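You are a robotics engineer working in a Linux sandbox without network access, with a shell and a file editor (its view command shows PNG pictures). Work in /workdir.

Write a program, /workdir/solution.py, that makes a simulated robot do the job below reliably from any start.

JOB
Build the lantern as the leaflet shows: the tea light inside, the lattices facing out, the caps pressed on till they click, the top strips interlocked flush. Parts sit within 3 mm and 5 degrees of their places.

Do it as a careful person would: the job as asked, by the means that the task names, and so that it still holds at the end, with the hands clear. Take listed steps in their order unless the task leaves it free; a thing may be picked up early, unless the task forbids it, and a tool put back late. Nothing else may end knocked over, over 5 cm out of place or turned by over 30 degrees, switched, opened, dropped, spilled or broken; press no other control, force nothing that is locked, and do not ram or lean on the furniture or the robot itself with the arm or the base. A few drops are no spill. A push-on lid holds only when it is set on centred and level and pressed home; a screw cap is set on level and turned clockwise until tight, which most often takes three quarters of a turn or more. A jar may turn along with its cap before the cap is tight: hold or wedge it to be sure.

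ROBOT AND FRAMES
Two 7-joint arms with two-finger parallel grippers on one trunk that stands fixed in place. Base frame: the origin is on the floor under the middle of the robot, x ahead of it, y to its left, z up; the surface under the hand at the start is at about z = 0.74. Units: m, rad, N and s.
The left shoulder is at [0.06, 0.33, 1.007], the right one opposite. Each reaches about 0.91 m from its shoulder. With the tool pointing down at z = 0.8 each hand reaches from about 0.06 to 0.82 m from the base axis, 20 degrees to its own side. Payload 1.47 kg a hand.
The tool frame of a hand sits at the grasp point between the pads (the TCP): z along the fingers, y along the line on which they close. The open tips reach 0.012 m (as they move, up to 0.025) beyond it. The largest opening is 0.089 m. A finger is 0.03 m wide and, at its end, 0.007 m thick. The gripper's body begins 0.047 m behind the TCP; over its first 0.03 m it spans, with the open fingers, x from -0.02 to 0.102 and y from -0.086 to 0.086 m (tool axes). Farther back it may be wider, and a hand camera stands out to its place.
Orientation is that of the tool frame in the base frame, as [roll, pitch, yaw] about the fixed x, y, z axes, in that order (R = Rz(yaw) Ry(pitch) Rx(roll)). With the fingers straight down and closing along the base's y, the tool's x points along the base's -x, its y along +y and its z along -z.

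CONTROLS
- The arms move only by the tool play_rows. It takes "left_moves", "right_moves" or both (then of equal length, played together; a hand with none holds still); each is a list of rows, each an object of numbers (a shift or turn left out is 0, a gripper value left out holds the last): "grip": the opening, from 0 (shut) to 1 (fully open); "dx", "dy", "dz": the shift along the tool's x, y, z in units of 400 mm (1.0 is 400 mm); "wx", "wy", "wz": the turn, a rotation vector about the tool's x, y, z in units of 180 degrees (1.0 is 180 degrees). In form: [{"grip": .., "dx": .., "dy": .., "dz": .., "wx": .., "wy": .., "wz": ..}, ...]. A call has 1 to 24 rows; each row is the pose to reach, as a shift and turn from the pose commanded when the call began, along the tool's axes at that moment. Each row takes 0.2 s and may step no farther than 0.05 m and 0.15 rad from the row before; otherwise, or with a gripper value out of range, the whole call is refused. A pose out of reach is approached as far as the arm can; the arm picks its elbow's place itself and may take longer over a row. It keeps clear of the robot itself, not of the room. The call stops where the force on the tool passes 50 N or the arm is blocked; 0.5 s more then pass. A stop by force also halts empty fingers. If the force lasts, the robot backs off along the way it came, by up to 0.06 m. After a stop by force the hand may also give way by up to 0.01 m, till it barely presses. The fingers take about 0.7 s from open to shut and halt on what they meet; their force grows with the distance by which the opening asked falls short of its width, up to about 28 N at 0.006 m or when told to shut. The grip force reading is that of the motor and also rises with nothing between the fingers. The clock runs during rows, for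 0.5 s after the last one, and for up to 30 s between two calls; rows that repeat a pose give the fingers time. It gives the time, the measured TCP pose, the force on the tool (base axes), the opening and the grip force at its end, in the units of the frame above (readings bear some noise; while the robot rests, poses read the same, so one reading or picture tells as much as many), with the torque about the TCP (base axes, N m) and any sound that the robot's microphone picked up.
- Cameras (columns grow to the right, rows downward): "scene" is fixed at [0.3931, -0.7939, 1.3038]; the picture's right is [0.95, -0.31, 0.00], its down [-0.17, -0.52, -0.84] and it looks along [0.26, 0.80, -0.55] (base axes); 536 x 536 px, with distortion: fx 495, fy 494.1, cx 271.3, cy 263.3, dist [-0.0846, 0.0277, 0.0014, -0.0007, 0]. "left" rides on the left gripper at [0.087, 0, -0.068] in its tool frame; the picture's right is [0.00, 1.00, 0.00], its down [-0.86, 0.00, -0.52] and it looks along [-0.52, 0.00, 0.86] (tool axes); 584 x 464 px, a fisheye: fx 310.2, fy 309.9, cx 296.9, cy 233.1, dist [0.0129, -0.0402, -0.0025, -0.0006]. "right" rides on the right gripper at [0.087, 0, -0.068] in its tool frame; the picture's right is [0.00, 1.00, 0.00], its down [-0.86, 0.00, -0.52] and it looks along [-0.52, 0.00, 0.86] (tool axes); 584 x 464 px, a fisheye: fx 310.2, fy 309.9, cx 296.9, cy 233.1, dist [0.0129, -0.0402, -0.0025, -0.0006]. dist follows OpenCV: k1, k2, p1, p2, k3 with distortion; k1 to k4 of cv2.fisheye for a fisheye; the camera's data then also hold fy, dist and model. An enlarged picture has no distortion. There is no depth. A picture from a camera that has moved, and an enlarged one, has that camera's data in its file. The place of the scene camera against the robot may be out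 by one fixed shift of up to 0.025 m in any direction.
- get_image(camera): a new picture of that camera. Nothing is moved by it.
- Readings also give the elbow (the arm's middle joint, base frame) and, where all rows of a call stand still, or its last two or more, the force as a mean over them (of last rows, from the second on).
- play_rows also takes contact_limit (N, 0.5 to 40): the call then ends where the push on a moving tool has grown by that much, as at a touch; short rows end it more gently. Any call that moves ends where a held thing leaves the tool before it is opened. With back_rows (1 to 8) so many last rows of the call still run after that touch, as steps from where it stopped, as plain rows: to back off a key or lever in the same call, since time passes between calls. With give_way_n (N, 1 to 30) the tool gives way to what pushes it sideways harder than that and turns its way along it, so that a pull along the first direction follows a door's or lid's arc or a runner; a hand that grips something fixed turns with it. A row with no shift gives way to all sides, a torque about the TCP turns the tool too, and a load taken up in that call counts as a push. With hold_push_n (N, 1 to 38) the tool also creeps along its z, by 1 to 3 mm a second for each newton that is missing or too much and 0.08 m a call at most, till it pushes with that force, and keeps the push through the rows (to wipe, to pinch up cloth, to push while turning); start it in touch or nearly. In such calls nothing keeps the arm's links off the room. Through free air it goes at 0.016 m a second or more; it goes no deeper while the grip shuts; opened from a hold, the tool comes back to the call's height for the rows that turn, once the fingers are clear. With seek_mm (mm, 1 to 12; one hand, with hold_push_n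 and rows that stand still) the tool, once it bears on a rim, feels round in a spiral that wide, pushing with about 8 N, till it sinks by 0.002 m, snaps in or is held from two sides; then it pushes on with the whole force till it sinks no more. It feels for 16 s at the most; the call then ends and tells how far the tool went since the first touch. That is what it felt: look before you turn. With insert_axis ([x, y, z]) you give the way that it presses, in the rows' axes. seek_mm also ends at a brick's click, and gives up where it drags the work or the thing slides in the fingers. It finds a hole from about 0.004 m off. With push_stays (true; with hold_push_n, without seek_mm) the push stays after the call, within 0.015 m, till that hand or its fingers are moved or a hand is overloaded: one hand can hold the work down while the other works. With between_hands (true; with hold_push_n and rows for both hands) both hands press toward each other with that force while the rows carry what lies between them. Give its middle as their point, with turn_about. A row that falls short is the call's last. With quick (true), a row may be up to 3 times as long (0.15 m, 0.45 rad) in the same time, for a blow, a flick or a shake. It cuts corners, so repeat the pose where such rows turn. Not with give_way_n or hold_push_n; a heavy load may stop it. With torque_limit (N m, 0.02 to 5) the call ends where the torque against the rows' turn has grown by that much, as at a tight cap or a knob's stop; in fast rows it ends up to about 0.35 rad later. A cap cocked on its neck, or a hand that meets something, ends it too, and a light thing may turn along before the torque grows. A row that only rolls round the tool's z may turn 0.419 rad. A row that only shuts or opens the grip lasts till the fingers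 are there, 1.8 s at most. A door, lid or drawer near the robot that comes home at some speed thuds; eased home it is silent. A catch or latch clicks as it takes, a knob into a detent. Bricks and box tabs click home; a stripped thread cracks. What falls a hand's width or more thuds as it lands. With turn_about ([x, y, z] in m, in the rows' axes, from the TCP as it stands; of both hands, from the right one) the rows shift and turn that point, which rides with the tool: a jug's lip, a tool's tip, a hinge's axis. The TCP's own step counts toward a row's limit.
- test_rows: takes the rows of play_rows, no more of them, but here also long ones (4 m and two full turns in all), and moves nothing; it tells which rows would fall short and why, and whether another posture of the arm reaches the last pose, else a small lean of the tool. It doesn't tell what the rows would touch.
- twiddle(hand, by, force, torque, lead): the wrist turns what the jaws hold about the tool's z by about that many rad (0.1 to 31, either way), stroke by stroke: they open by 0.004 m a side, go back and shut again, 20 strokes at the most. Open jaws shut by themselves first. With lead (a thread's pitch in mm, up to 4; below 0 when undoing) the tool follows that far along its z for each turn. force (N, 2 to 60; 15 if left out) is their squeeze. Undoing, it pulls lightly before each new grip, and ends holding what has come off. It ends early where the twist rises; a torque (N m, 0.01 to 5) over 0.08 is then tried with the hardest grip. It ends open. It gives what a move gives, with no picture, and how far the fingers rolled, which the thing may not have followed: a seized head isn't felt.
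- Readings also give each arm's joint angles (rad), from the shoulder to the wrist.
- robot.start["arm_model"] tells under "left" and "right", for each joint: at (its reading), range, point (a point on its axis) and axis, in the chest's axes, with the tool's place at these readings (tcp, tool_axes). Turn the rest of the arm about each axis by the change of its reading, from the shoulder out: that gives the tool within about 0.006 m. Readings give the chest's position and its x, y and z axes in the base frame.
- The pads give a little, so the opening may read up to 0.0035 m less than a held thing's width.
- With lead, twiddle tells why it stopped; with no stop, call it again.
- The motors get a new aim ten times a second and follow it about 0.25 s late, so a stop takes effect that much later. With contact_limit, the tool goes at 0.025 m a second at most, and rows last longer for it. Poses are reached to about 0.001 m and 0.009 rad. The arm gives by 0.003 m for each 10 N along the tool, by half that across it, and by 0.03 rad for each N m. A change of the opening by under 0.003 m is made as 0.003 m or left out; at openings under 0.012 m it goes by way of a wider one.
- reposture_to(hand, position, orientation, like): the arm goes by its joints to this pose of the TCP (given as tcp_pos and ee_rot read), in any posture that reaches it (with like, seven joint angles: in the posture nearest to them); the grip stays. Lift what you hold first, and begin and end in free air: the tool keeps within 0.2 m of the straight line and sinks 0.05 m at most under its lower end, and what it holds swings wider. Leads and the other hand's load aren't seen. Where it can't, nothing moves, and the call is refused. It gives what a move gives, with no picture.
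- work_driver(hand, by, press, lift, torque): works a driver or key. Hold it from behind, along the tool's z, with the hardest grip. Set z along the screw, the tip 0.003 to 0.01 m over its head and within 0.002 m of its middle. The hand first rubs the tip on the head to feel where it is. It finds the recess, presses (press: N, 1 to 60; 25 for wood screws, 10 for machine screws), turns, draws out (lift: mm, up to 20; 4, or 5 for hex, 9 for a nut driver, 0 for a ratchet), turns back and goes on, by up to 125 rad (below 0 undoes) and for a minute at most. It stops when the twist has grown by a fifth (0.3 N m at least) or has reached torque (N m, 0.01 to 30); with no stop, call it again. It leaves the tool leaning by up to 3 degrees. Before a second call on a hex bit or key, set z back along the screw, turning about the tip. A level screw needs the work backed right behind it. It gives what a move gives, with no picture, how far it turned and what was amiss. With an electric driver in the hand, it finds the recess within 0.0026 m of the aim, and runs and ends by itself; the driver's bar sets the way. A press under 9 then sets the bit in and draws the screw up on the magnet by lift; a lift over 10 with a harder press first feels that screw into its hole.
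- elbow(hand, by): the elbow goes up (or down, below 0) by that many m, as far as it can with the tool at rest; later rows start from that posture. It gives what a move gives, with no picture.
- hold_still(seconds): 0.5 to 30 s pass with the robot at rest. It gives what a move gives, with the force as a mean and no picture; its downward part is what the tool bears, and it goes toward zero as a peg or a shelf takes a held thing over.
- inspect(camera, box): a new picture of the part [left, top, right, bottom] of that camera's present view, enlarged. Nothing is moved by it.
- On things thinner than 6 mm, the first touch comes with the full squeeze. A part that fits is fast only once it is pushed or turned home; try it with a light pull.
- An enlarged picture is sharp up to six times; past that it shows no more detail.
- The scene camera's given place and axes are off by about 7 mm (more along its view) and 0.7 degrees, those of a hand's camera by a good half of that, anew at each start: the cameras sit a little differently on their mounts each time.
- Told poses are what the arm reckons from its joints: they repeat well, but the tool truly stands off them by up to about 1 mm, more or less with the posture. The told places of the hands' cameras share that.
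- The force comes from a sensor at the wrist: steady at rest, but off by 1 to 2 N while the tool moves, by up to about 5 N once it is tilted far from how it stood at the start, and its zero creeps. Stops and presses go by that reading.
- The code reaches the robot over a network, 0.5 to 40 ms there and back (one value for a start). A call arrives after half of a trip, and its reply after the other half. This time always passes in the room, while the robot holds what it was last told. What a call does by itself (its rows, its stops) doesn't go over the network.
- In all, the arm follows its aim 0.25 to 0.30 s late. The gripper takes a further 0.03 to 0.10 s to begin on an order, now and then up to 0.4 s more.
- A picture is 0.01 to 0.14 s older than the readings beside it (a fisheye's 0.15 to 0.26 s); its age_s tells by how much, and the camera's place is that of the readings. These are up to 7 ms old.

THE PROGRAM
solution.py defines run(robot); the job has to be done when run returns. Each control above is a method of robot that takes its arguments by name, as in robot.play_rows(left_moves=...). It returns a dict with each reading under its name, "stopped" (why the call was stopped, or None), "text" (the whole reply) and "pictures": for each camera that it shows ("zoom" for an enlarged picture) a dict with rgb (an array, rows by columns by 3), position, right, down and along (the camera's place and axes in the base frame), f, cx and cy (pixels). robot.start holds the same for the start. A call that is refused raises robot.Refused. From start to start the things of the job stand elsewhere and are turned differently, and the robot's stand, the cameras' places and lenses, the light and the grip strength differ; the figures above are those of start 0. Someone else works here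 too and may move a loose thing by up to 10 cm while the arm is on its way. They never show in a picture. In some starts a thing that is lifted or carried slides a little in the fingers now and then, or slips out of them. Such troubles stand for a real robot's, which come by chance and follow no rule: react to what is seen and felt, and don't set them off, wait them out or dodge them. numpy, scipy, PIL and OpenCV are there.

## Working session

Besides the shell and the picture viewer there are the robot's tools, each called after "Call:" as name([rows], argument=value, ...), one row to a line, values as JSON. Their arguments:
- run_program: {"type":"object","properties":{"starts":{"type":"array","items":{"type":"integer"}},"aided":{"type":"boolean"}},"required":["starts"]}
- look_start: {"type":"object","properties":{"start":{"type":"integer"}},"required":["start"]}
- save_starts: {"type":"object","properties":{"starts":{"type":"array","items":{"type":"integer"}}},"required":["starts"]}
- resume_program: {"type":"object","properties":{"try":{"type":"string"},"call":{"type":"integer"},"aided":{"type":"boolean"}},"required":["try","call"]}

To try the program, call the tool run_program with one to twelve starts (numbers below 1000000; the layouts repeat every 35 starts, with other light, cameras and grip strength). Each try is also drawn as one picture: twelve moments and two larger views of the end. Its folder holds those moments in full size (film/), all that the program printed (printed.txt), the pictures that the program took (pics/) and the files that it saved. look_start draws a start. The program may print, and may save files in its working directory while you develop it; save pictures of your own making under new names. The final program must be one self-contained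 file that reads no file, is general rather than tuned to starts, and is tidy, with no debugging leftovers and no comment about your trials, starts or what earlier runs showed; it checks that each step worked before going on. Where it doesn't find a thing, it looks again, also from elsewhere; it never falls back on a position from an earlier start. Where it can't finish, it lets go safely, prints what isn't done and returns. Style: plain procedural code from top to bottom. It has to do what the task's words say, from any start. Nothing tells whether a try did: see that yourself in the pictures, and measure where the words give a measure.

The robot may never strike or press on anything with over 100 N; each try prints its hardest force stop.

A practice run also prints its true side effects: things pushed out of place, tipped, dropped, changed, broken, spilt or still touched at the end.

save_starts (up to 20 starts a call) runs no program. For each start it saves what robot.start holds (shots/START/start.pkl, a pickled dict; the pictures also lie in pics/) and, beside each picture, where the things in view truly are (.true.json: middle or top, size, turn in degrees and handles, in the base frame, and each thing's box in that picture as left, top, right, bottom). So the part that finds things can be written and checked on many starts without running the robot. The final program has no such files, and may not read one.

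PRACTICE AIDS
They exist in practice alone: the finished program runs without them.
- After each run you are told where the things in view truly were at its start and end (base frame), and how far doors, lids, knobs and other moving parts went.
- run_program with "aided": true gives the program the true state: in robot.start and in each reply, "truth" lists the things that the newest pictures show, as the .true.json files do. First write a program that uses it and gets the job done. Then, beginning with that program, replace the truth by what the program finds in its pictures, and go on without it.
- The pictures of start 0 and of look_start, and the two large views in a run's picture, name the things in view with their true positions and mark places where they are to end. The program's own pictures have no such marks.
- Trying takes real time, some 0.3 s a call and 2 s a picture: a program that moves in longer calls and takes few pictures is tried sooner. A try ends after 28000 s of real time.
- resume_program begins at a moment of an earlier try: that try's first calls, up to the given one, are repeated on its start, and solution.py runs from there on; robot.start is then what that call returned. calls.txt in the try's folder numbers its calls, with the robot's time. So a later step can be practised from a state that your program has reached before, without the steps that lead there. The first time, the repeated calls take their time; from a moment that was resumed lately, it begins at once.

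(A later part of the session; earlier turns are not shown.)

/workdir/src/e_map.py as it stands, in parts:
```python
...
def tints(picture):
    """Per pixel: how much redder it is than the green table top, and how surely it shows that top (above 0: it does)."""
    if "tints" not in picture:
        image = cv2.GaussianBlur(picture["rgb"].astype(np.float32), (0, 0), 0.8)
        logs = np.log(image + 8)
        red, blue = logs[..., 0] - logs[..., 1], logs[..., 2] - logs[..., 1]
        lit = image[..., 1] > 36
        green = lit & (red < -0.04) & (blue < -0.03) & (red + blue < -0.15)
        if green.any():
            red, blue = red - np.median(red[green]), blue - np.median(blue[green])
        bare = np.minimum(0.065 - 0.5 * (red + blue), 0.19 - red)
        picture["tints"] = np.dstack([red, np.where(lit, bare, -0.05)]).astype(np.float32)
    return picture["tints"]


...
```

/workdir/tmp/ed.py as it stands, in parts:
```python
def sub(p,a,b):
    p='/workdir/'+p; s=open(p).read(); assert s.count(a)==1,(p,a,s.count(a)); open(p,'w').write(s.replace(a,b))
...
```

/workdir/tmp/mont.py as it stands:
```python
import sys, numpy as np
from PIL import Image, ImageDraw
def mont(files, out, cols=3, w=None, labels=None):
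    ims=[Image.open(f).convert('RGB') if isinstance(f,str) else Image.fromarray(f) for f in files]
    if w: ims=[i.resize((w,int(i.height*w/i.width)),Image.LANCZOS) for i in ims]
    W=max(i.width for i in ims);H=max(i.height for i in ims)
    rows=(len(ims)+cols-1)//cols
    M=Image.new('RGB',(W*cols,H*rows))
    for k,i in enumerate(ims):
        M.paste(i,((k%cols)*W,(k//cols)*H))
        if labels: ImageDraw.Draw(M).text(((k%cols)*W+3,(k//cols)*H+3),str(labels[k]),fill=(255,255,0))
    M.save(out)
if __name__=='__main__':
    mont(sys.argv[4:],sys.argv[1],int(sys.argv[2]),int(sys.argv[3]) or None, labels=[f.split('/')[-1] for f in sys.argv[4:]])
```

```bash
cd /workdir && cat src/j_work.py
```

```text
# ---------------------------------------------------------------- picking and placing

ROUND = ("light", "cap")
SMALL = ("light", "cap", "lower strip", "upper strip")


def the_base():
    return of_kind("base")[0]


def levelled(T, like):
    """T with the height and slope of the pose like: only its shift and turn on the table are kept."""
    return pose(np.r_[T[:2, 3], like[2, 3]], turn(UP * yaw_of(T @ inverse(like))) @ like[:3, :3])


def lantern_shape(members):
    """The parts as one shape, in the base's axes."""
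    forms, seats = [SHAPES[part["kind"]] for part in members], [part.get("seat", np.eye(4)) for part in members]
    whole = {"boxes": [B for form, seat in zip(forms, seats) for B in placed(seat, form["boxes"])],
             "points": np.concatenate([apply(seat, form["points"]) for form, seat in zip(forms, seats)])}
    for name in ("tangents", "normals_a", "normals_b"):
        whole[name] = np.concatenate([form[name] @ seat[:3, :3].T for form, seat in zip(forms, seats)])
    for name in ("rounding", "weights"):
        whole[name] = np.concatenate([form[name] for form in forms])
    return whole


def move_lantern(T):
    the_base()["pose"] = T
    for part in seated():
        part["pose"] = T @ part["seat"]


def locate_lantern(picture, doubt=1):
    """Fit the base with all that is seated on it. Returns its pose as this picture shows it."""
    members = [the_base()] + seated()
    T, match = best_fit(picture, lantern_shape(members), the_base()["pose"], (2.5 * doubt ** 0.3, 2.5 * doubt ** 0.3, 1.2, 0.15, 0.15, doubt),
                        screens_for(picture, *members))
    if match < 0.6:
        the_base()["lost"] = True
        raise Trouble("the lantern is not where it was")
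    move_lantern(levelled(T, pose(UP * cell["table"])))
    return T


def locate_place(picture, kind, seat):
    """Where a place in the lantern is in this picture: by the whole lantern first, then by the parts that form it."""
    T = locate_lantern(picture)
    if kind == "panel":
        members = [post for post in of_kind("post") if np.linalg.norm(post["seat"][:2, 3] - seat[:2, 3]) < 0.06]
    elif kind == "cap" or kind.endswith("strip"):
        members = [part for part in seated() if part["kind"] in ("frame", "lower strip")]
    else:
        return T @ seat
    mouth = T @ shifted(seat, UP * SINK[kind])
    finer, match = fit_shape(picture, lantern_shape(members), T, (0.8, 0.8, 0.6, 0.15, 0.15, 0.4),
                             screens_for(picture, *members), mouth, search=False)
    trace(picture, lantern_shape(members), screens_for(picture, *members), T, finer, match, mouth)
    return (finer if match > 0.6 else T) @ seat


def locate_held(picture, hand):
    """Find how the part really sits between the fingers; if it has slid or swung there, try all along the pads."""
    part = cell["held"][hand]
    form, screens = SHAPES[part["kind"]], screens_for(picture, part)
    spread = (1.8, 0.8, 1.8, 0.4, 0.4 if part["kind"] == "panel" else 1.0, 0.4)
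    pads = picture["tool"] @ pose((0, 0, tip_reach(part["thickness"]) - 0.012))
    guess = picture["tool"] @ part["gripped"]
    T, match = best_fit(picture, form, guess, spread, screens, pads)
    if match < 0.86:
        slid = [shifted(guess, -UP * slide) for slide in np.arange(0, min(0.036, 0.8 * corners(form["boxes"])[:, 2].max()), 0.005)]
        T, match = better_fit(picture, form, T, match, slid, (2.5, 0.8, 2.5, 0.6, 4, 0.5), screens, pads)
    if match < 0.55:
        part["lost"] = True
        raise Trouble("the %s does not sit in the fingers as it should" % part["kind"])
    part.update(pose=T, grip=inverse(picture["tool"]) @ T)
    if not near(guess, T, 3 * MM, 2 * DEG):
        part["gripped"] = part["grip"]


def locate_part(picture, part, lengthwise=2.5):
    """Fit a loose part; a panel may have come to lean in its slot. Returns its pose as this picture shows it."""
    form, screens, spin = SHAPES[part["kind"]], screens_for(picture, part), 0.01 if part["kind"] in ROUND else 1.5
    T, match = best_fit(picture, form, part["pose"], (lengthwise, 2.5, 0.7, 0.2, 0.2, spin), screens)
    resting = levelled(T, part["pose"])
    if match < 0.85 and part["kind"] == "panel":
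        leaning = [part["pose"] @ pose(UP * 0.015, turn((lean * DEG, 0, 0))) @ pose(-UP * 0.015) for lean in range(-6, 7, 2)]
        T, match = better_fit(picture, form, T, match, leaning, (1.5, 1, 0.5, 0.7, 0.2, 0.5), screens)
        resting = pose(np.r_[T[:2, 3], resting[2, 3]], T[:3, :3])
    if match < 0.6:
        part["lost"] = True
        raise Trouble("the %s is not where it was" % part["kind"])
    part["pose"] = resting
    return pose(T[:3, 3], resting[:3, :3])


def pick(hand, part, grasp):
    """Look at the part from just above it, grip it and lift it free. Returns False if it has to be planned anew."""
    is_strip = part["kind"].endswith("strip")
    if is_strip:  # Only a view from the side shows its notches, and tells its middle well.
        side = part["pose"][:3, 1] * np.sign(dot(part["pose"][:3, 1], cell["shoulder"][hand] - part["pose"][:3, 3]))
        picture = look(view_from(part["pose"][:3, 3], 0.2, 0.6 * side - UP, [hand]), corners(solid(part)))
        locate_part(picture, part)
        if tell_notches(part, [picture]):
            return False
    planned = part["pose"]
    travel(hand, backed_off(planned @ grasp["closing"]), grasp["width"])
    picture = look(hand, corners(solid(part)))
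    goal = locate_part(picture, part, 0.3 if is_strip else 2.5) @ grasp["closing"]
    if np.arccos(min(1, planned[:3, 2] @ part["pose"][:3, 2])) > 2 * DEG:
        return False
    nudge(hand, backed_off(goal, 0.03) @ inverse(picture["tool"]))
    if feel(hand, 0.03 * goal[:3, 2], 5):
        short = dot(goal[:3, 3] - tool(hand)[:3, 3], goal[:3, 2])
        print("  touched", short * 1000)
        nudge(hand, pose(-goal[:3, 2] * (0.002 if short < 0.004 else BACK_OFF)))
        if short >= 0.004:
            raise Trouble("the fingers met something over the %s" % part["kind"])
    set_opening(hand, 0)
    print("  width", opening(hand), cell["reading"][hand + "_contact_force"], cell["reading"][hand + "_finger_force"],
          to_vector(inverse(goal) @ tool(hand)) * 1000)
    part.update(grip=inverse(grasp["pose"]), gripped=inverse(grasp["pose"]), thickness=grasp["thickness"],
                origin=levelled(part["pose"] @ grasp["closing"] @ inverse(grasp["pose"]), part["pose"]))
    cell["held"][hand] = part
    check_hold(hand)
    if opening(hand) > grasp["thickness"] + 3 * MM or feel(hand, UP * LIFT.get(part["kind"], 0.01), 10):
        let_go(hand)
        part["lost"] = True
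        raise Trouble("the %s did not come up as it should" % part["kind"])
    return True


def let_go(hand):
    """Open the fingers and draw them back."""
    cell["held"].pop(hand, None)
    set_opening(hand, opening(hand) + 2 * SPARE)
    nudge(hand, pose(-BACK_OFF * tool(hand)[:3, 2]))


# What has to be in the picture round a place, beside the part that is held over it.
VIEW = {"light": box(-60, 60, -60, 60, 0, 6), "post": box(-35, 35, -35, 35, -10, 0), "panel": box(-68, 68, -30, 30, 100, 150),
        "frame": box(-70, 70, -70, 70, 0, 25), "cap": box(-30, 30, -30, 30, 0, 11),
        "lower strip": box(-72, 72, -30, 30, 0, 8), "upper strip": box(-72, 72, -30, 30, 0, 8)}


def align(hand, seat, rise, tolerance, aside=(0, 0, 0)):
    """Bring the held part over its place by pictures that show both. Returns the height at which the tool seats it."""
    part = cell["held"][hand]
    for _ in range(4):
        picture = look(hand, corners(solid(part) + placed(the_base()["pose"] @ seat, [VIEW[part["kind"]]])))
        target = shifted(locate_place(picture, part["kind"], seat), UP * rise + aside)
        locate_held(picture, hand)
        if part["kind"] in ROUND:
            target = target @ level(0, 0, 0, yaw_of(inverse(target) @ part["pose"]))
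        shift = target[:3, 3] - part["pose"][:3, 3]
        crooked = np.linalg.norm(to_vector(inverse(part["pose"]) @ target)[3:]) > (1.5 if part["kind"] in ROUND else 0.6) * DEG
        print("  align", to_vector(inverse(part["pose"]) @ target) * 1000)
        floor = tool(hand)[2, 3] + shift[2] - rise
        if np.linalg.norm(shift[:2]) < tolerance and not crooked:
            nudge(hand, pose(shift * (0.7, 0.7, 1)))
            break
        nudge(hand, target @ inverse(part["pose"]) if crooked else pose(shift))
    return floor


def lower(hand, floor, force):
    """Lower the held part to the height floor, gently at the mouth and at the bottom. Returns how far above it it stops."""
    sink = SINK[cell["held"][hand]["kind"]]
    for end, step in [(sink - 0.008, 0.002), (0.006, 0.005)] * (sink > 0.05) + [(-0.004, 0.002)]:
        way = floor + end - tool(hand)[2, 3]
        if way < 0 and feel(hand, UP * way, force, step):
            break
    return tool(hand)[2, 3] - floor


def insert(hand, seat):
    """Lower the held part into its place; where it lands on a rim, lift it, look again and try a little to one side."""
    part = cell["held"][hand]
    kind = part["kind"]
    travel(hand, shifted(the_base()["pose"] @ seat, UP * approach_height(kind)) @ inverse(part["grip"]))
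    if kind == "panel":
        align(hand, seat, approach_height(kind), 0.003)
        feel(hand, UP * (SINK[kind] + HOVER / 2 - approach_height(kind)), 3, 0.003)
    ahead = unit(np.cross(tool(hand)[:3, 1], UP))
    first_grip = part["grip"]
    for x, y in ((0, 0), (0, 0), (1.3, 0), (-1.3, 0), (0, 1.2), (0, -1.2), (2.3, 0), (-2.3, 0)):
        floor = align(hand, seat, SINK[kind] + HOVER * (0.5 if kind == "panel" else 0.7), 0.001, (x * ahead + y * tool(hand)[:3, 1]) * MM)
        if np.linalg.norm(to_vector(inverse(first_grip) @ part["grip"])[3:]) > 8 * DEG and kind == "panel":
            break
        top = tool(hand)[2, 3]
        for force in (3, 6, 10) if kind.endswith("strip") else (3, 6):
            short = lower(hand, floor, force)
            print("  down", force, round(short * 1000, 1), cell["reading"][hand + "_contact_force"])
            if short < {"cap": 0.0045, "panel": 0.005 if force == 3 else 0.03}.get(kind, 0.0025):
                return
            if short > SINK[kind] - 0.0022:
                break
        feel(hand, UP * (top - tool(hand)[2, 3]), 8)
    raise Trouble("the %s does not go into its place" % kind)


def check_seat(hand, part, seat):
    """See, with the hand drawn back, whether the part that was let go sits in its place."""
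    part["pose"] = the_base()["pose"] @ seat
    picture = look(hand, corners(solid(part) + placed(part["pose"], [VIEW[part["kind"]]])))
    target = locate_place(picture, part["kind"], seat)
    T, match = best_fit(picture, SHAPES[part["kind"]], target, (0.8, 0.8, 2, 0.6, 0.6, 0.01 if part["kind"] in ROUND else 0.6),
                        screens_for(picture, part))
    error = to_vector(inverse(target) @ T)
    print("  seat", round(match, 2), error / ([MM] * 3 + [DEG] * 3))
    part["pose"] = T
    if match < 0.55:
        part["lost"] = True
    if match < 0.55 or np.linalg.norm(error[:3]) > (0.006 if part["kind"] == "cap" else 0.0035) or np.linalg.norm(error[3:]) > 4 * DEG:
        raise Trouble("the %s does not sit in its place" % part["kind"])


def on_table(points, margin):
    """Which points lie over the table top, at least that far from its edge."""
    depth = ndimage.distance_transform_edt(np.pad(cell["area"], 1))[1:-1, 1:-1] * MAP_STEP
    cells = np.clip(np.round((points[..., :2] - MAP_CORNER) / MAP_STEP).astype(int), 0, np.array(MAP_SIZE) - 1)
    return depth[cells[..., 0], cells[..., 1]] > margin


def lantern_room(T):
    """The room that the finished lantern takes up."""
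    return placed(T, [box(-74, 74, -74, 74, 0, 182)])


def free_spots(part, keep_clear):
    """Poses on the open table for a small part, the ones that suit both hands first."""
    yaws = [0.0] if part["kind"] in ROUND else np.arange(4) * np.pi / 4
    spots = np.array([level(x, y, cell["table"], yaw) for x in np.arange(0.3, 0.72, 0.02) for y in np.arange(-0.35, 0.5, 0.02) for yaw in yaws])
    reach = np.max([np.linalg.norm(spots[:, :2, 3] - cell["shoulder"][hand][:2], axis=1) for hand in HANDS], axis=0)
    outline_points = corners(SHAPES[part["kind"]]["boxes"])
    fine = on_table(outline_points @ spots[:, :3, :3].transpose(0, 2, 1) + spots[:, None, :3, 3], 0.012).all(axis=1)
    fine &= gaps(spots, placed(np.eye(4), SHAPES[part["kind"]]["boxes"]), obstacles(part)[1:]) > 0.026
    fine &= gaps(spots, placed(np.eye(4), SHAPES[part["kind"]]["boxes"], 0.025), keep_clear) > 0.025
    return spots[fine][np.argsort(reach[fine])]


def set_down(hand, spot):
    part = cell["held"][hand]
    travel(hand, shifted(spot, UP * HOVER) @ inverse(part["grip"]))
    feel(hand, -UP * (HOVER + 0.006), 3)
    landed = levelled(part["pose"], spot)
    let_go(hand)
    part["pose"] = landed


def put_back(hand):
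    """Put the held part down where it came from."""
    part = cell["held"][hand]
    rise = LIFT.get(part["kind"], 0.01)
    travel(hand, shifted(part["origin"], UP * rise) @ inverse(part["grip"]))
    feel(hand, -UP * (rise + 0.004), 4)
    let_go(hand)
    part["pose"] = part["origin"]


def set_aside(part, keep_clear=(), onward=None):
    """Put a small part down in the open: out of the way, or where onward(part) says that it can be taken on from."""
    turns = np.arange(12) * np.pi / 6 if part["kind"] in ROUND else (0, np.pi)
    options = []
    for spot in free_spots(part, list(keep_clear) + lantern_room(the_base()["pose"]))[:150]:
        targets = [spot @ level(0, 0, 0, yaw) for yaw in turns]
        first = plan(part, targets, HOVER)
        then = first and (onward(dict(part, pose=spot), obstacles(part)) if onward else dict(score=0))
        if then:
            options.append((first["score"] + then["score"], len(options), first, targets[first["target"]]))
        if len(options) == 8:
            break
    if not options:
        raise Trouble("no way to move the %s" % part["kind"])
    _, _, chosen, spot = max(options)
    print("aside", part["kind"], chosen["hand"], round(chosen["grasp"]["cost"], 2), part["pose"][:2, 3], spot[:2, 3])
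    if pick(chosen["hand"], part, chosen["grasp"]):
        set_down(chosen["hand"], spot)


def fit_next(kind):
    """Take one part of this kind, the farthest first, and put it into a free place."""
    part = max((part for part in of_kind(kind) if "seat" not in part), key=lambda part: part["pose"][0, 3], default=None)
    if part is None:
        raise Trouble("no %s was found" % kind)
    free = free_places(kind)

    def onward(part, others=None):
        return plan(part, [the_base()["pose"] @ seat for _, seat in free], approach_height(kind), others)

    chosen = onward(part)
    if chosen is None:
        if kind not in SMALL:
            raise Trouble("the %s is out of reach" % kind)
        return set_aside(part, onward=onward)
    hand, (name, seat) = chosen["hand"], free[chosen["target"]]
    print(kind, hand, round(chosen["grasp"]["cost"], 2), name)
    if pick(hand, part, chosen["grasp"]):
        snaps = cell["snaps"]
        insert(hand, seat)
        let_go(hand)
        check_seat(hand, part, seat)
        part.update(place=name, seat=seat, pose=the_base()["pose"] @ seat, clicked=cell["snaps"] > snaps)


# ---------------------------------------------------------------- work with the shut fingers

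def poke_pose(points, leans, spared=()):
    """A hand and its pose for bringing the shut finger tips down to the first point and along the others; least lean first."""
    options = []
    for hand, lean, yaw in itertools.product(HANDS, leans, np.arange(24) * np.pi / 12):
        T = pinch((0, 0, 15 * np.sin(lean)), yaw, lean, 0)["pose"]
        poses = np.array([shifted(T, point + UP * up) for point in points for up in (0, BACK_OFF)])
        comfort = ease(hand, poses).min()
        if comfort > 0.05:
            options.append((lean - 0.3 * min(comfort, 0.5) + 0.03 * np.linalg.norm(poses[0] - tool(hand)), hand, poses))
    for _, hand, poses in sorted(options, key=lambda option: option[0]):
        if room(hand, poses, 0.01, obstacles(*spared)).min() > 0.004:
            return hand, poses[0]
    raise Trouble("no hand gets there")


def press_cap(cap):
    """Press a cap down on its pin with the finger tips until it clicks."""
    crown = cap["seat"] @ pose(UP * 0.019)
    hand, T = poke_pose([(the_base()["pose"] @ crown)[:3, 3]], [0.0, 0.1, 0.2], [cap])
    travel(hand, shifted(T, UP * 0.025), 0)
    expected = the_base()["pose"] @ crown
    picture = look(hand, corners(placed(cap["pose"], [box(-40, 40, -40, 40, 0, 20)])))
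    seen = locate_place(picture, "cap", crown)
    nudge(hand, pose(T[:3, 3] + seen[:3, 3] - expected[:3, 3] + UP * 0.012 - picture["tool"][:3, 3]))
    floor, snaps = tool(hand)[2, 3] - 0.012, cell["snaps"]
    for push in [0.017] + [0.0035] * 12:
        feel(hand, -UP * push, 18)
        force = cell["reading"][hand + "_contact_force"][2]
        print("  press", round((tool(hand)[2, 3] - floor) * 1000, 1), force, cell["reading"].get("heard"))
        cap["clicked"] |= cell["snaps"] > snaps
        if force > (15 if cap["clicked"] else 41):
            break
    nudge(hand, pose(UP * (floor + 0.025 - cell["command"][hand][2, 3])))
    if not cap["clicked"]:
        raise Trouble("a cap did not click")


def in_the_way(start, site):
    """The small parts that lie in the base's path or too near its new site."""
    path = [shifted(start, f * (site - start)[:3, 3]) for f in np.linspace(0, 1, 9)]
    return [part for part in cell["parts"] if part["kind"] in SMALL and "seat" not in part and (
        gaps(path, SHAPES["base"]["boxes"], solid(part)).min() < (0.012 if np.any(site != start) else 0)
        or part["kind"] != "light" and gaps([site], placed(np.eye(4), SHAPES["base"]["boxes"], 0.02), solid(part))[0] < 0.02)]


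def choose_site():
    """Where the base is best put so that the hands reach all round it; it stays if that is good enough."""
    start = the_base()["pose"]
    firm = cell["fixtures"] + [B for part in cell["parts"] if part["kind"] not in SMALL + ("base",) for B in solid(part)]
    needed = min(0.012, gaps([start], SHAPES["base"]["boxes"], firm)[0] - 0.001)
    shifts = np.array([(x, y, 0) for x in range(-32, 11) for y in range(-10, 11)]) * 0.01
    sites = shifted(np.broadcast_to(start, (len(shifts), 4, 4)), shifts)
    left, right = (np.linalg.norm(sites[:, :2, 3] - cell["shoulder"][hand][:2], axis=1) for hand in HANDS)
    length = np.linalg.norm(shifts, axis=1)
    costs = 40 * np.maximum(left - 0.565, 0) + np.clip((right - 0.64) / 0.08, 0, 1) + length + 0.25 * (length > 0)
    costs += 10 * ~on_table(corners(solid(the_base())) + shifts[:, None], 0.015).all(axis=1) * (length > 0)
    best, best_cost = start, np.inf
    for k in np.argsort(costs):
        if costs[k] >= best_cost:
            break
        clear = gaps([shifted(start, f * shifts[k]) for f in np.linspace(0, 1, 9)], SHAPES["base"]["boxes"], firm)
        if clear.min() > needed and (clear[-1] > 0.018 or length[k] == 0):
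            cost = costs[k] + 0.25 * len(in_the_way(start, sites[k]))
            if cost < best_cost:
                best, best_cost = sites[k], cost
    return best


def set_base():
    """Clear the ground round the base and slide it within easy reach, by the finger tips in its recess."""
    base, site = the_base(), choose_site()
    shift = (site - base["pose"])[:3, 3]
    print("site", base["pose"][:2, 3], site[:2, 3])
    passage = [B for f in np.linspace(0, 1, 5) for B in lantern_room(shifted(base["pose"], f * shift))]
    for part in in_the_way(base["pose"], site):
        set_aside(part, passage)
    for part in cell["parts"]:
        gone = [other for other in cell["parts"] if other["kind"] not in SMALL and part["kind"] != "light"]
        if (part["kind"] in SMALL and not plan(part, [part["pose"]], HOVER, obstacles(part, base, *gone) + lantern_room(site))
                and plan(part, [part["pose"]], HOVER)):
            set_aside(part, passage)
    if not shift.any():
        return
    recess = base["pose"][:3, 3] + UP * 0.016
    hand, T = poke_pose([recess + f * shift for f in np.linspace(0, 1, 5)], [0.0, 0.15, 0.3, 0.45], [base])
    travel(hand, shifted(T, UP * BACK_OFF), 0)
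    picture = look(hand, corners(solid(base)))
    seen = locate_lantern(picture)[:3, 3] + UP * 0.016
    nudge(hand, pose(T[:3, 3] + seen - recess + UP * 0.015 - picture["tool"][:3, 3]))
    floor = tool(hand)[2, 3] - 0.015
    feel(hand, -UP * 0.02, 3)
    print("  recess", hand, round((tool(hand)[2, 3] - floor) * 1000, 1), T[:3, 2])
    if tool(hand)[2, 3] - floor < 0.0035:
        nudge(hand, pose(UP * 0.001))
        start = tool(hand)[:3, 3]
        shift = (site - base["pose"])[:3, 3]
        blocked = feel(hand, shift + 0.004 * unit(shift), 12)
        print("  dragged", blocked, cell["reading"][hand + "_contact_force"])
        feel(hand, -0.003 * unit(shift), 5)
        move_lantern(shifted(base["pose"], (tool(hand)[:3, 3] - start) * (1, 1, 0)))
    nudge(hand, pose(UP * BACK_OFF))
    locate_lantern(look(hand, corners(placed(np.eye(4), solid(base), 0.01))), 5)
    if np.linalg.norm(base["pose"][:2, 3] - site[:2, 3]) > 0.02:
        raise Trouble("the base did not come along")
```

```bash
cd /workdir && for f in tmp/x_main.py tmp/x_trace.py tmp/x_log.py tmp/x_resume.py tmp/e1.py tmp/ed.py tmp/t13.py tmp/t23.py tmp/t22.py tmp/stats.py tmp/dev.py; do echo "#### $f"; cat $f; done; ls runs | tr '\n' ' '; df -h . | tail -1
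```

```text
#### tmp/x_main.py

import pickle, time as _t
_T0 = _t.time()
def snap(name):
    pickle.dump({k: v for k, v in cell.items() if k not in ("robot", "reading")}, open("snap_%04d.pkl" % len(LOG), "wb"))
    print("== call", len(LOG), name, "t=%.0f" % cell["reading"]["time_s"], "wall=%.0f" % (_t.time() - _T0))
_tidy_up = tidy_up
def tidy_up():
    snap("step")
    _tidy_up()
#### tmp/x_trace.py

from PIL import Image as _Image
_N = [0]
def trace(picture, form, screens, guess, T, match, pivot):
    kind = next((k for k, v in SHAPES.items() if v is form), "lantern")
    pv = guess if pivot is None else pivot
    d = to_vector(inverse(pv) @ T @ inverse(guess) @ pv) / ([MM] * 3 + [DEG] * 3)
    if "n" not in picture:
        _N[0] += 1; picture["n"] = _N[0]; picture["k"] = 0
        picture["im"] = np.clip(picture["rgb"] * 1.3, 0, 255).astype(np.uint8)
    print("    #%d %s m=%.2f" % (picture["n"], kind.replace(" ", "_"), match), d)
    p, n, w = visible_edges(picture, form, T, screens)
    col = [(255, 0, 0), (0, 255, 255), (255, 255, 0), (255, 0, 255), (0, 255, 0)][picture["k"] % 5]; picture["k"] += 1
    for u in (project(picture, apply(T, p)) if len(p) else []):
        cv2.circle(picture["im"], (int(u[0] * 16), int(u[1] * 16)), 12, col, -1, cv2.LINE_AA, 4)
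    _Image.fromarray(picture["im"]).save("ov_%03d.jpg" % picture["n"], quality=88)
    FITS.append(dict(n=picture["n"], kind=kind, guess=guess, T=T, match=match, pivot=pivot, screens=screens))
    if picture["n"] not in PICS:
        PICS[picture["n"]] = {k: v for k, v in picture.items() if k not in ("im", "edge_maps", "tints", "rgb")}
        PICS[picture["n"]]["png"] = cv2.imencode(".jpg", picture["rgb"], [cv2.IMWRITE_JPEG_QUALITY, 96])[1]
FITS, PICS = [], {}
import builtins as _b
_LOGF = open("trace.txt", "w")
def print(*a):
    _b.print(*a, file=_LOGF, flush=True)
    if str(a[0]).startswith(("Trouble", "The lantern", "!")): _b.print(len(LOG), *a)
_run0 = run
def run(robot):
    import pickle
    try: _run0(robot)
    finally:
        pickle.dump((FITS, PICS), open("fits.pkl", "wb"))
        print("WALL", {k: round(v) for k, v in WALL.items()})
#### tmp/x_log.py

import pickle, time as _time
LOG, WALL = [], {}
class Spy:
    def __init__(self, robot): self._r = robot; self.start = robot.start; self.Refused = robot.Refused
    def __getattr__(self, name):
        def f(**a):
            t = _time.time(); r = getattr(self._r, name)(**a); WALL[name] = WALL.get(name, 0) + _time.time() - t
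            q = {k: v for k, v in r.items() if k != 'pictures'}
            LOG.append((name, a, q)); return r
        return f
_run = run
def run(robot):
    np.set_printoptions(precision=2, suppress=True, linewidth=170)
    try: _run(Spy(robot))
    finally: pickle.dump(LOG, open('log.pkl', 'wb'))
#### tmp/x_resume.py

def restore(robot, run, k=-1):
    import glob
    f = sorted(glob.glob("/workdir/runs/%s/snap_*.pkl" % run))[k] if k < 0 else "/workdir/runs/%s/snap_%04d.pkl" % (run, k)
    cell.update(pickle.load(open(f, "rb")))
    cell.update(robot=robot, reading=robot.start)
    r = call("hold_still", seconds=0.5)
    for h in HANDS: cell["command"][h] = tool(h)
def say(*a): print("!", *a)
def F(h): return np.array(cell["reading"][h + "_contact_force"])
def true(name, near_xy, camera="scene"):
    r = call("get_image", camera=camera)
    c = [t for t in r["truth"] if name in t["name"]]
    t = min(c, key=lambda t: np.linalg.norm(np.array(t["centre"][:2]) - near_xy)); say(t["centre"], t["yaw"], t["tilt"], t["foot_top_z"]); return t
#### tmp/e1.py
def run(robot):
    restore(robot, "019_start79")
    h = "left"; z = cell["table"]
    d = np.array([np.cos(14*DEG), np.sin(14*DEG), 0]); c = np.array([0.572, 0.413, z])
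    T = pinch((0,0,0), np.pi + 14*DEG, 0, 50)["pose"]
    travel(h, shifted(T, c - 0.03*d + UP*0.04), 0.05)
    call("hold_still", seconds=0.5); f0 = F(h)
    feel(h, -UP*0.04, 3, 0.002); say("touch", tool(h)[2,3] - T[2,3] - z, F(h) - f0)
    for k in range(4):
        S = cell["command"][h]
        play(h, [shifted(S, -d*0.002*k) for k in [0,0,0]+list(range(1,9))], hold_push_n=5); cell["command"][h] = tool(h)
        say(F(h)-f0, tool(h)[:3,3]*1000, cell["reading"]["stopped"]); true("panel", c[:2], "left")
    nudge(h, pose(UP*0.05))
    true("panel", c[:2], "left")
#### tmp/ed.py
def sub(p,a,b):
    p='/workdir/'+p; s=open(p).read(); assert s.count(a)==1,(p,a,s.count(a)); open(p,'w').write(s.replace(a,b))
def cut(p,a,b,new):
    p='/workdir/'+p; s=open(p).read(); i=s.index(a); j=s.index(b,i) if b else len(s); open(p,'w').write(s[:i]+new+s[j:])
d,f,g,h,i,j='src/d_arm.py','src/f_find.py','src/g_move.py','src/h_look.py','src/i_plan.py','src/j_work.py'
#### tmp/t13.py
exec(open('tmp/dev.py').read())
import glob,sys
def snapcell(run,k=-1):
    f=sorted(glob.glob(f'runs/{run}/snap_*.pkl'))[k]; cell.update(pickle.load(open(f,'rb')))
    L=pickle.load(open(f'runs/{run}/log.pkl','rb')); n=int(f[-8:-4]); cell['reading']=[q for _,_,q in L[:n] if 'left_tcp_pos' in q][-1]; return L
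def show():
    for p in cell['parts']:
        if 'seat' not in p: print(p['kind'],p['pose'][:3,3].round(3),round(yaw_of(p['pose'])/DEG),p.get('lost',''))
def survey_of(run,first=True):
    """survey pictures of a run with the cameras fixed as in its first snapshot"""
    snapcell(run,1); fs=[f for f in sorted(glob.glob(f'runs/{run}/pics/*.png')) if f.endswith(('left.png','right.png')) and not os.path.basename(f).startswith('000')]
    fs=fs[:16] if first else fs[-16:]
    return [load(f,cell['camera_fix']['left' if 'left' in os.path.basename(f) else 'right']) for f in fs]
#### tmp/t23.py
exec(open('tmp/t13.py').read())
def getfit(run,n,kind=None):
    F,P=pickle.load(open(f'runs/{run}/fits.pkl','rb'))
    p=dict(P[n]); p['rgb']=cv2.imdecode(p['png'],1)
    return p,[f for f in F if f['n']==n and (kind is None or f['kind']==kind)]
#### tmp/t22.py
import pickle,numpy as np
np.set_printoptions(precision=3,suppress=True)
import sys
for run in sys.argv[1:]:
    L=pickle.load(open(f'runs/{run}/log.pkl','rb'))
    for k,(n,a,q) in enumerate(L):
        if 'held thing' in str(q.get('stopped')) :
            h='left' if 'left_moves' in a else 'right'
            print(run,k+1,q['stopped'][:90], q.get('heard'))
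            for n2,a2,q2 in L[k-3:k+1]:
                if h+'_tcp_pos' in q2: print('   ',n2,len(a2.get(h+'_moves',[])),q2['time_s'],q2[h+'_tcp_pos'],q2[h+'_width'])
            rows=a[h+'_moves']; print('   rows',[tuple(round(r[c]*400) for c in('dx','dy','dz')) for r in rows][:12])
#### tmp/stats.py
import sys,glob,re,collections,numpy as np
D=collections.defaultdict(list); tries=collections.defaultdict(list); seat=collections.defaultdict(list); slide=[]; low=[]
for f in sorted(sum([glob.glob(f'runs/{p}*/trace.txt') for p in sys.argv[1:]],[])):
    run=f.split('/')[1]; kind=None; downs=[]; aligns=0
    for l in open(f):
        m=re.match(r'(light|post|panel|frame|cap|lower strip|upper strip) (left|right) ',l)
        if m: kind=m.group(1); downs=[]; aligns=0
        if l.startswith('== call'): callno=l.split()[2]
        if l.startswith('  down'): downs.append(float(l.split()[2]))
        m=re.match(r'\s+#(\d+) (\S+) m=(\S+) \[(.*)\]',l)
        if m:
            v=np.array(m.group(4).split(),float)
            if float(m.group(3))<0.72: low.append((run,m.group(1),m.group(2),m.group(3)))
            if m.group(2)!='lantern' and abs(v[2])>3.5: slide.append((run,m.group(1),m.group(2),v[:3].tolist()))
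        if l.startswith('  seat'):
            D[kind].append(downs[-1]); seat[kind].append(np.array(l.split('[')[1].split(']')[0].split(),float))
            if len(downs)>1: tries[kind].append((run[-7:],callno,downs))
for k in D: print(k,len(D[k]),'last down pct',np.percentile(D[k],[0,10,50,90,100]).round(1),'seat max',abs(np.array(seat[k])).max(0))
for k in tries:
    for t in tries[k]: print(k,t)
print('slides',slide); print('low',low)
#### tmp/dev.py
import sys, json, glob, os, time, pickle
sys.path.insert(0,'/workdir/tmp')
from mont import mont
from PIL import Image
for _f in sorted(glob.glob('/workdir/src/*.py')): exec(compile(open(_f).read(),_f,'exec'))
np.set_printoptions(precision=2,suppress=True,linewidth=170)
def load(path,fix=np.eye(4)):
    path=path.rsplit('.',1)[0] if path.endswith(('.png','.json')) else path
    c=json.load(open(path+'.json'))
    for k in ('position','right','down','along','dist'):
        if k in c: c[k]=np.array(c[k])
    c['rgb']=np.array(Image.open(path+'.png').convert('RGB'))
    c['camera']=told_camera(c)@fix
    return c
def overlay(pic,items,scale=1,gain=1.4,crop=None):
    im=cv2.resize(np.clip(pic['rgb']*gain,0,255).astype(np.uint8),None,fx=scale,fy=scale,interpolation=cv2.INTER_CUBIC)
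    cols=[(255,0,0),(0,255,255),(255,255,0),(255,0,255),(0,255,0),(80,80,255)]
    allp=[]
    for k,it in enumerate(items):
        form,T=it[:2]; scr=it[2] if len(it)>2 else ()
        p,n,w=visible_edges(pic,SHAPES[form] if isinstance(form,str) else form,T,scr)
        if not len(p): continue
        uv=(project(pic,apply(T,p))+0.5)*scale-0.5; allp.append(uv)
        for u in uv: cv2.circle(im,(int(u[0]*16),int(u[1]*16)),14,cols[k%6],-1,cv2.LINE_AA,4)
    if crop and allp:
        a=np.concatenate(allp); lo=np.maximum(a.min(0)-crop,0).astype(int); hi=(a.max(0)+crop).astype(int); im=im[lo[1]:hi[1],lo[0]:hi[0]]
    return np.ascontiguousarray(im)
002_start1 004_start0 005_start0 006_start0 007_start0 007_start19 007_start23 007_start28 008_start0 008_start11 008_start13 008_start2 008_start21 008_start26 008_start28 008_start3 008_start34 008_start4 008_start5 008_start7 009_start2 009_start3 009_start7 010_start35 011_start3 012_start3 013_start3 013_start4 014_start37 014_start38 014_start39 014_start40 014_start42 014_start46 014_start48 014_start49 014_start50 014_start51 014_start52 014_start55 015_start39 015_start46 015_start50 015_start51 015_start52 015_start56 015_start59 015_start60 015_start61 015_start63 015_start66 015_start67 016_start52 017_start52 018_start52 019_start48 019_start49 019_start50 019_start51 019_start52 019_start59 019_start66 019_start70 019_start71 019_start76 019_start78 019_start79 020_start100 020_start71 020_start76 020_start79 020_start80 020_start82 020_start88 020_start89 020_start92 020_start93 020_start97 020_start99 021_start79 022_start79 023_start103 023_start104 023_start106 023_start109 023_start111 023_start112 023_start115 023_start123 023_start127 023_start128 023_start130 023_start131 /dev/vda        252G  9.0G   73G  12%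 /
```

```bash
cd /workdir && ls runs/023_start115 runs/023_start115/film | head -50; python3 tmp/mont.py tmp/m.png 3 640 $(ls runs/014_start48/film/* | tail -1) $(ls runs/019_start79/film/* | tail -1) $(ls runs/020_start82/film/* | tail -1) $(ls runs/023_start115/film/* | tail -1) $(ls runs/023_start127/film/* | tail -1) $(ls runs/023_start111/film/* | tail -1); python3 tmp/t22.py 014_start48 019_start79 020_start82 023_start115 023_start127 023_start111
```

```text
runs/023_start115:
calls.txt
film
film.png
fits.pkl
log.pkl
ov_001.jpg
ov_002.jpg
ov_003.jpg
ov_004.jpg
ov_005.jpg
ov_006.jpg
ov_007.jpg
ov_008.jpg
ov_009.jpg
ov_010.jpg
ov_011.jpg
ov_012.jpg
ov_013.jpg
ov_014.jpg
ov_015.jpg
ov_016.jpg
ov_017.jpg
ov_018.jpg
ov_019.jpg
ov_020.jpg
pics
printed.txt
snap_0004.pkl
snap_0037.pkl
snap_0057.pkl
snap_0072.pkl
snap_0089.pkl
snap_0102.pkl
snap_0123.pkl
snap_0131.pkl
snap_0165.pkl
snap_0200.pkl
snap_0234.pkl
solution.py
trace.txt

runs/023_start115/film:
00_0s.png
01_34s.png
02_55s.png
03_88s.png
04_139s.png
05_180s.png
06_211s.png
014_start48 142 stopped in row 5 (left hand): the held thing left the tool; the commanded pose is now the  None
    play_rows 7 271.5 [0.6575, 0.3296, 0.8677] 0.02
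    play_rows 1 272.4 [0.6578, 0.3296, 0.8677] 0.006
    play_rows 5 274.0 [0.6576, 0.3296, 0.8899] 0.006
    play_rows 17 275.6 [0.6574, 0.3288, 1.0374] 0.0
   rows [(0, 0, -36), (0, 0, -72), (0, 0, -108), (0, 0, -144), (0, 0, -180), (0, 0, -180), (30, 25, -180), (60, 49, -180), (90, 73, -180), (120, 98, -180), (150, 122, -180), (180, 146, -180)]
019_start79 246 stopped in row 7 (left hand): the held thing left the tool; the commanded pose is now the  thud, thud
    play_rows 6 461.2 [0.6492, 0.2303, 0.8531] 0.02
    play_rows 1 462.4 [0.6493, 0.2303, 0.8533] 0.006
    play_rows 5 463.9 [0.6495, 0.2306, 0.8764] 0.006
    play_rows 17 465.9 [0.6406, 0.2212, 1.0546] 0.0
   rows [(0, 0, -36), (0, 0, -72), (0, 0, -108), (0, 0, -144), (0, 0, -180), (0, 0, -180), (29, 27, -180), (58, 53, -180), (88, 79, -180), (117, 105, -180), (147, 131, -180), (176, 157, -180)]
020_start82 189 stopped in row 6 (left hand): the held thing left the tool; the commanded pose is now the  None
    play_rows 7 364.3 [0.5421, 0.3796, 0.8548] 0.0201
    play_rows 1 365.4 [0.5416, 0.3797, 0.8548] 0.0061
    play_rows 5 367.0 [0.5417, 0.3802, 0.8764] 0.0061
    play_rows 21 368.6 [0.5411, 0.3782, 1.0274] 0.0
   rows [(0, 0, -37), (0, 0, -75), (0, 0, -112), (0, 0, -150), (0, 0, -150), (-13, -4, -150), (-27, -9, -151), (-40, -14, -151), (-53, -18, -152), (-67, -23, -152), (-80, -27, -153), (-93, -32, -153)]
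023_start115 131 stopped in row 4 (left hand): the held thing left the tool; the commanded pose is now the  None
    play_rows 7 279.4 [0.5193, -0.0716, 0.8681] 0.0359
    play_rows 1 280.4 [0.5194, -0.0716, 0.868] 0.0219
    play_rows 5 281.9 [0.5194, -0.0718, 0.8906] 0.0219
    play_rows 18 283.4 [0.5188, -0.0712, 1.0254] 0.0
   rows [(0, 0, -36), (0, 0, -72), (0, 0, -108), (0, 0, -144), (0, 0, -180), (0, 0, -180), (21, -33, -180), (43, -66, -180), (64, -99, -180), (86, -132, -180), (107, -166, -180), (107, -166, -180)]
023_start127 92 stopped in row 18 (left hand): the held thing left the tool; the commanded pose is now the thud
    play_rows 6 226.6 [0.4607, 0.259, 0.7777] 0.0515
    play_rows 1 228.1 [0.4605, 0.2595, 0.7776] 0.0368
    play_rows 3 229.2 [0.4609, 0.2596, 0.7874] 0.0368
    play_rows 23 233.5 [0.5537, 0.0671, 0.9068] 0.0
   rows [(4, 0, -30), (9, -1, -61), (13, -1, -91), (17, -1, -121), (17, -1, -121), (33, 4, -118), (49, 10, -115), (65, 15, -112), (81, 21, -109), (97, 27, -106), (113, 32, -103), (129, 38, -100)]
023_start111 377 stopped in row 6 (left hand): the held thing left the tool; the commanded pose is now the  thud
    play_rows 7 696.3 [0.5161, -0.2476, 0.7697] 0.0226
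    play_rows 1 697.2 [0.5159, -0.2475, 0.7699] 0.0081
    play_rows 3 698.4 [0.5159, -0.2473, 0.7803] 0.0081
    play_rows 19 700.3 [0.509, -0.2301, 0.9778] 0.0
   rows [(4, -1, -40), (7, -3, -79), (11, -4, -119), (14, -6, -158), (18, -7, -198), (18, -7, -198), (-3, -39, -205), (-24, -70, -212), (-46, -102, -219), (-67, -133, -225), (-88, -165, -232), (-109, -197, -239)]
```

View /workdir/tmp/m.png

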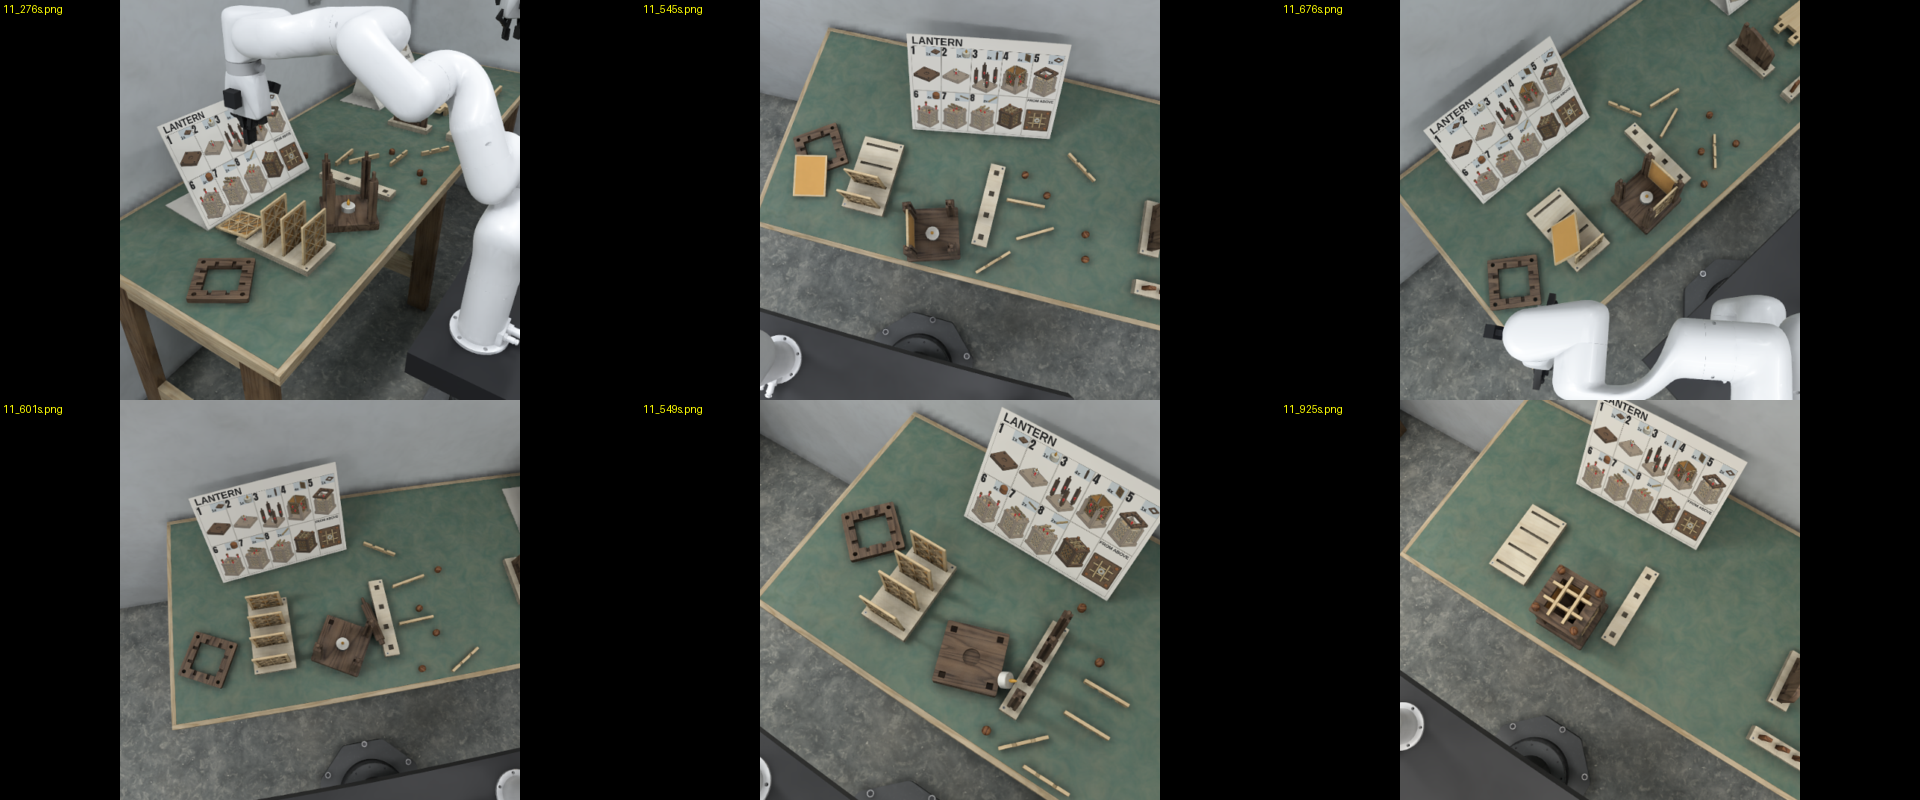

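```bash
cd /workdir && cp -r src tmp/src_before_recovery && cat > tmp/e.py <<'EOF'
exec(open('tmp/ed.py').read())
sub('src/e_map.py','lit = image[..., 1] > 36','lit = (image[..., 1] > 36) & (image[..., 0] < 245)')
EOF
python3 tmp/e.py; ls runs/023_start115/pics | tr '\n' ' ' | cut -c1-900; echo; grep -n "panel" runs/023_start111/trace.txt | head -8; ls runs/023_start111/pics | grep zoom | head -40 | tr '\n' ' '; cat runs/023_start115/printed.txt | tail -5; cat start0/pics/000_left.json
```

```text
000_left.json 000_left.png 000_right.json 000_right.png 000_scene.json 000_scene.png 008_right.json 008_right.png 011_right.json 011_right.png 013_right.json 013_right.png 016_right.json 016_right.png 018_right.json 018_right.png 021_right.json 021_right.png 023_right.json 023_right.png 026_right.json 026_right.png 030_left.json 030_left.png 033_left.json 033_left.png 035_left.json 035_left.png 038_left.json 038_left.png 040_left.json 040_left.png 043_left.json 043_left.png 045_left.json 045_left.png 048_left.json 048_left.png 051_zoom.json 051_zoom.png 063_zoom.json 063_zoom.png 072_left.json 072_left.png 075_zoom.json 075_zoom.png 082_zoom.json 082_zoom.png 084_zoom.json 084_zoom.png 089_zoom.json 089_zoom.png 093_zoom.json 093_zoom.png 101_zoom.json 101_zoom.png 103_zoom.json 103_zoom.png 109_zoom.json 109_zoom.png 112_zoom.json 112_zoom.png 118_zoom.json 118_zoom.png 124_zoom.json 12

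116:panel left -0.0 2
117:    #28 panel m=0.94 [ 1.62 -1.05 -3.74 -0.42 -0.23 -0.1 ]
121:    #29 panel m=0.97 [ 0.3   0.53 -2.79  0.05 -0.17  0.04]
125:    #30 panel m=0.92 [ 0.01  0.41 -2.52  0.11 -0.17  0.03]
129:    #31 panel m=0.89 [ 0.47  0.57 -2.58  0.05  0.06  0.02]
133:    #32 panel m=0.99 [ 0.56  0.53 -2.76  0.09  0.01  0.01]
138:    #33 panel m=1.00 [ 0.16  0.04 -0.4  -0.05  0.09  0.28]
141:panel left -0.0 3
054_zoom.json 054_zoom.png 056_zoom.json 056_zoom.png 071_zoom.json 071_zoom.png 083_zoom.json 083_zoom.png 090_zoom.json 090_zoom.png 096_zoom.json 096_zoom.png 100_zoom.json 100_zoom.png 108_zoom.json 108_zoom.png 113_zoom.json 113_zoom.png 116_zoom.json 116_zoom.png 122_zoom.json 122_zoom.png 125_zoom.json 125_zoom.png 127_zoom.json 127_zoom.png 132_zoom.json 132_zoom.png 138_zoom.json 138_zoom.png 140_zoom.json 140_zoom.png 145_zoom.json 145_zoom.png 149_zoom.json 149_zoom.png 157_zoom.json 157_zoom.png 159_zoom.json 159_zoom.png 165 Trouble: the post is not to be found
200 Trouble: the post is not to be found
234 Trouble: the post is not to be found
270 Trouble: the post is not to be found
270 The lantern is not finished: gave up on fit next
{"position": [0.4978, 0.2304, 1.0569], "right": [0.0003, 1.0, -0.0026], "down": [0.8558, 0.0012, 0.5172], "along": [0.5172, -0.0024, -0.8558], "f": 310.2, "cx": 296.9, "cy": 233.1, "fy": 309.9, "dist": [0.0129, -0.0402, -0.0025, -0.0006], "model": "fisheye", "age_s": 0.213}
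```

```bash
cd /workdir && python3 tmp/mont.py tmp/m.png 3 600 runs/023_start111/ov_028.jpg runs/023_start111/ov_031.jpg runs/023_start111/ov_033.jpg $(ls runs/019_start79/pics/*left.png | tail -8 | sed -n '2p;4p;8p')
```

```text
(no output)
```

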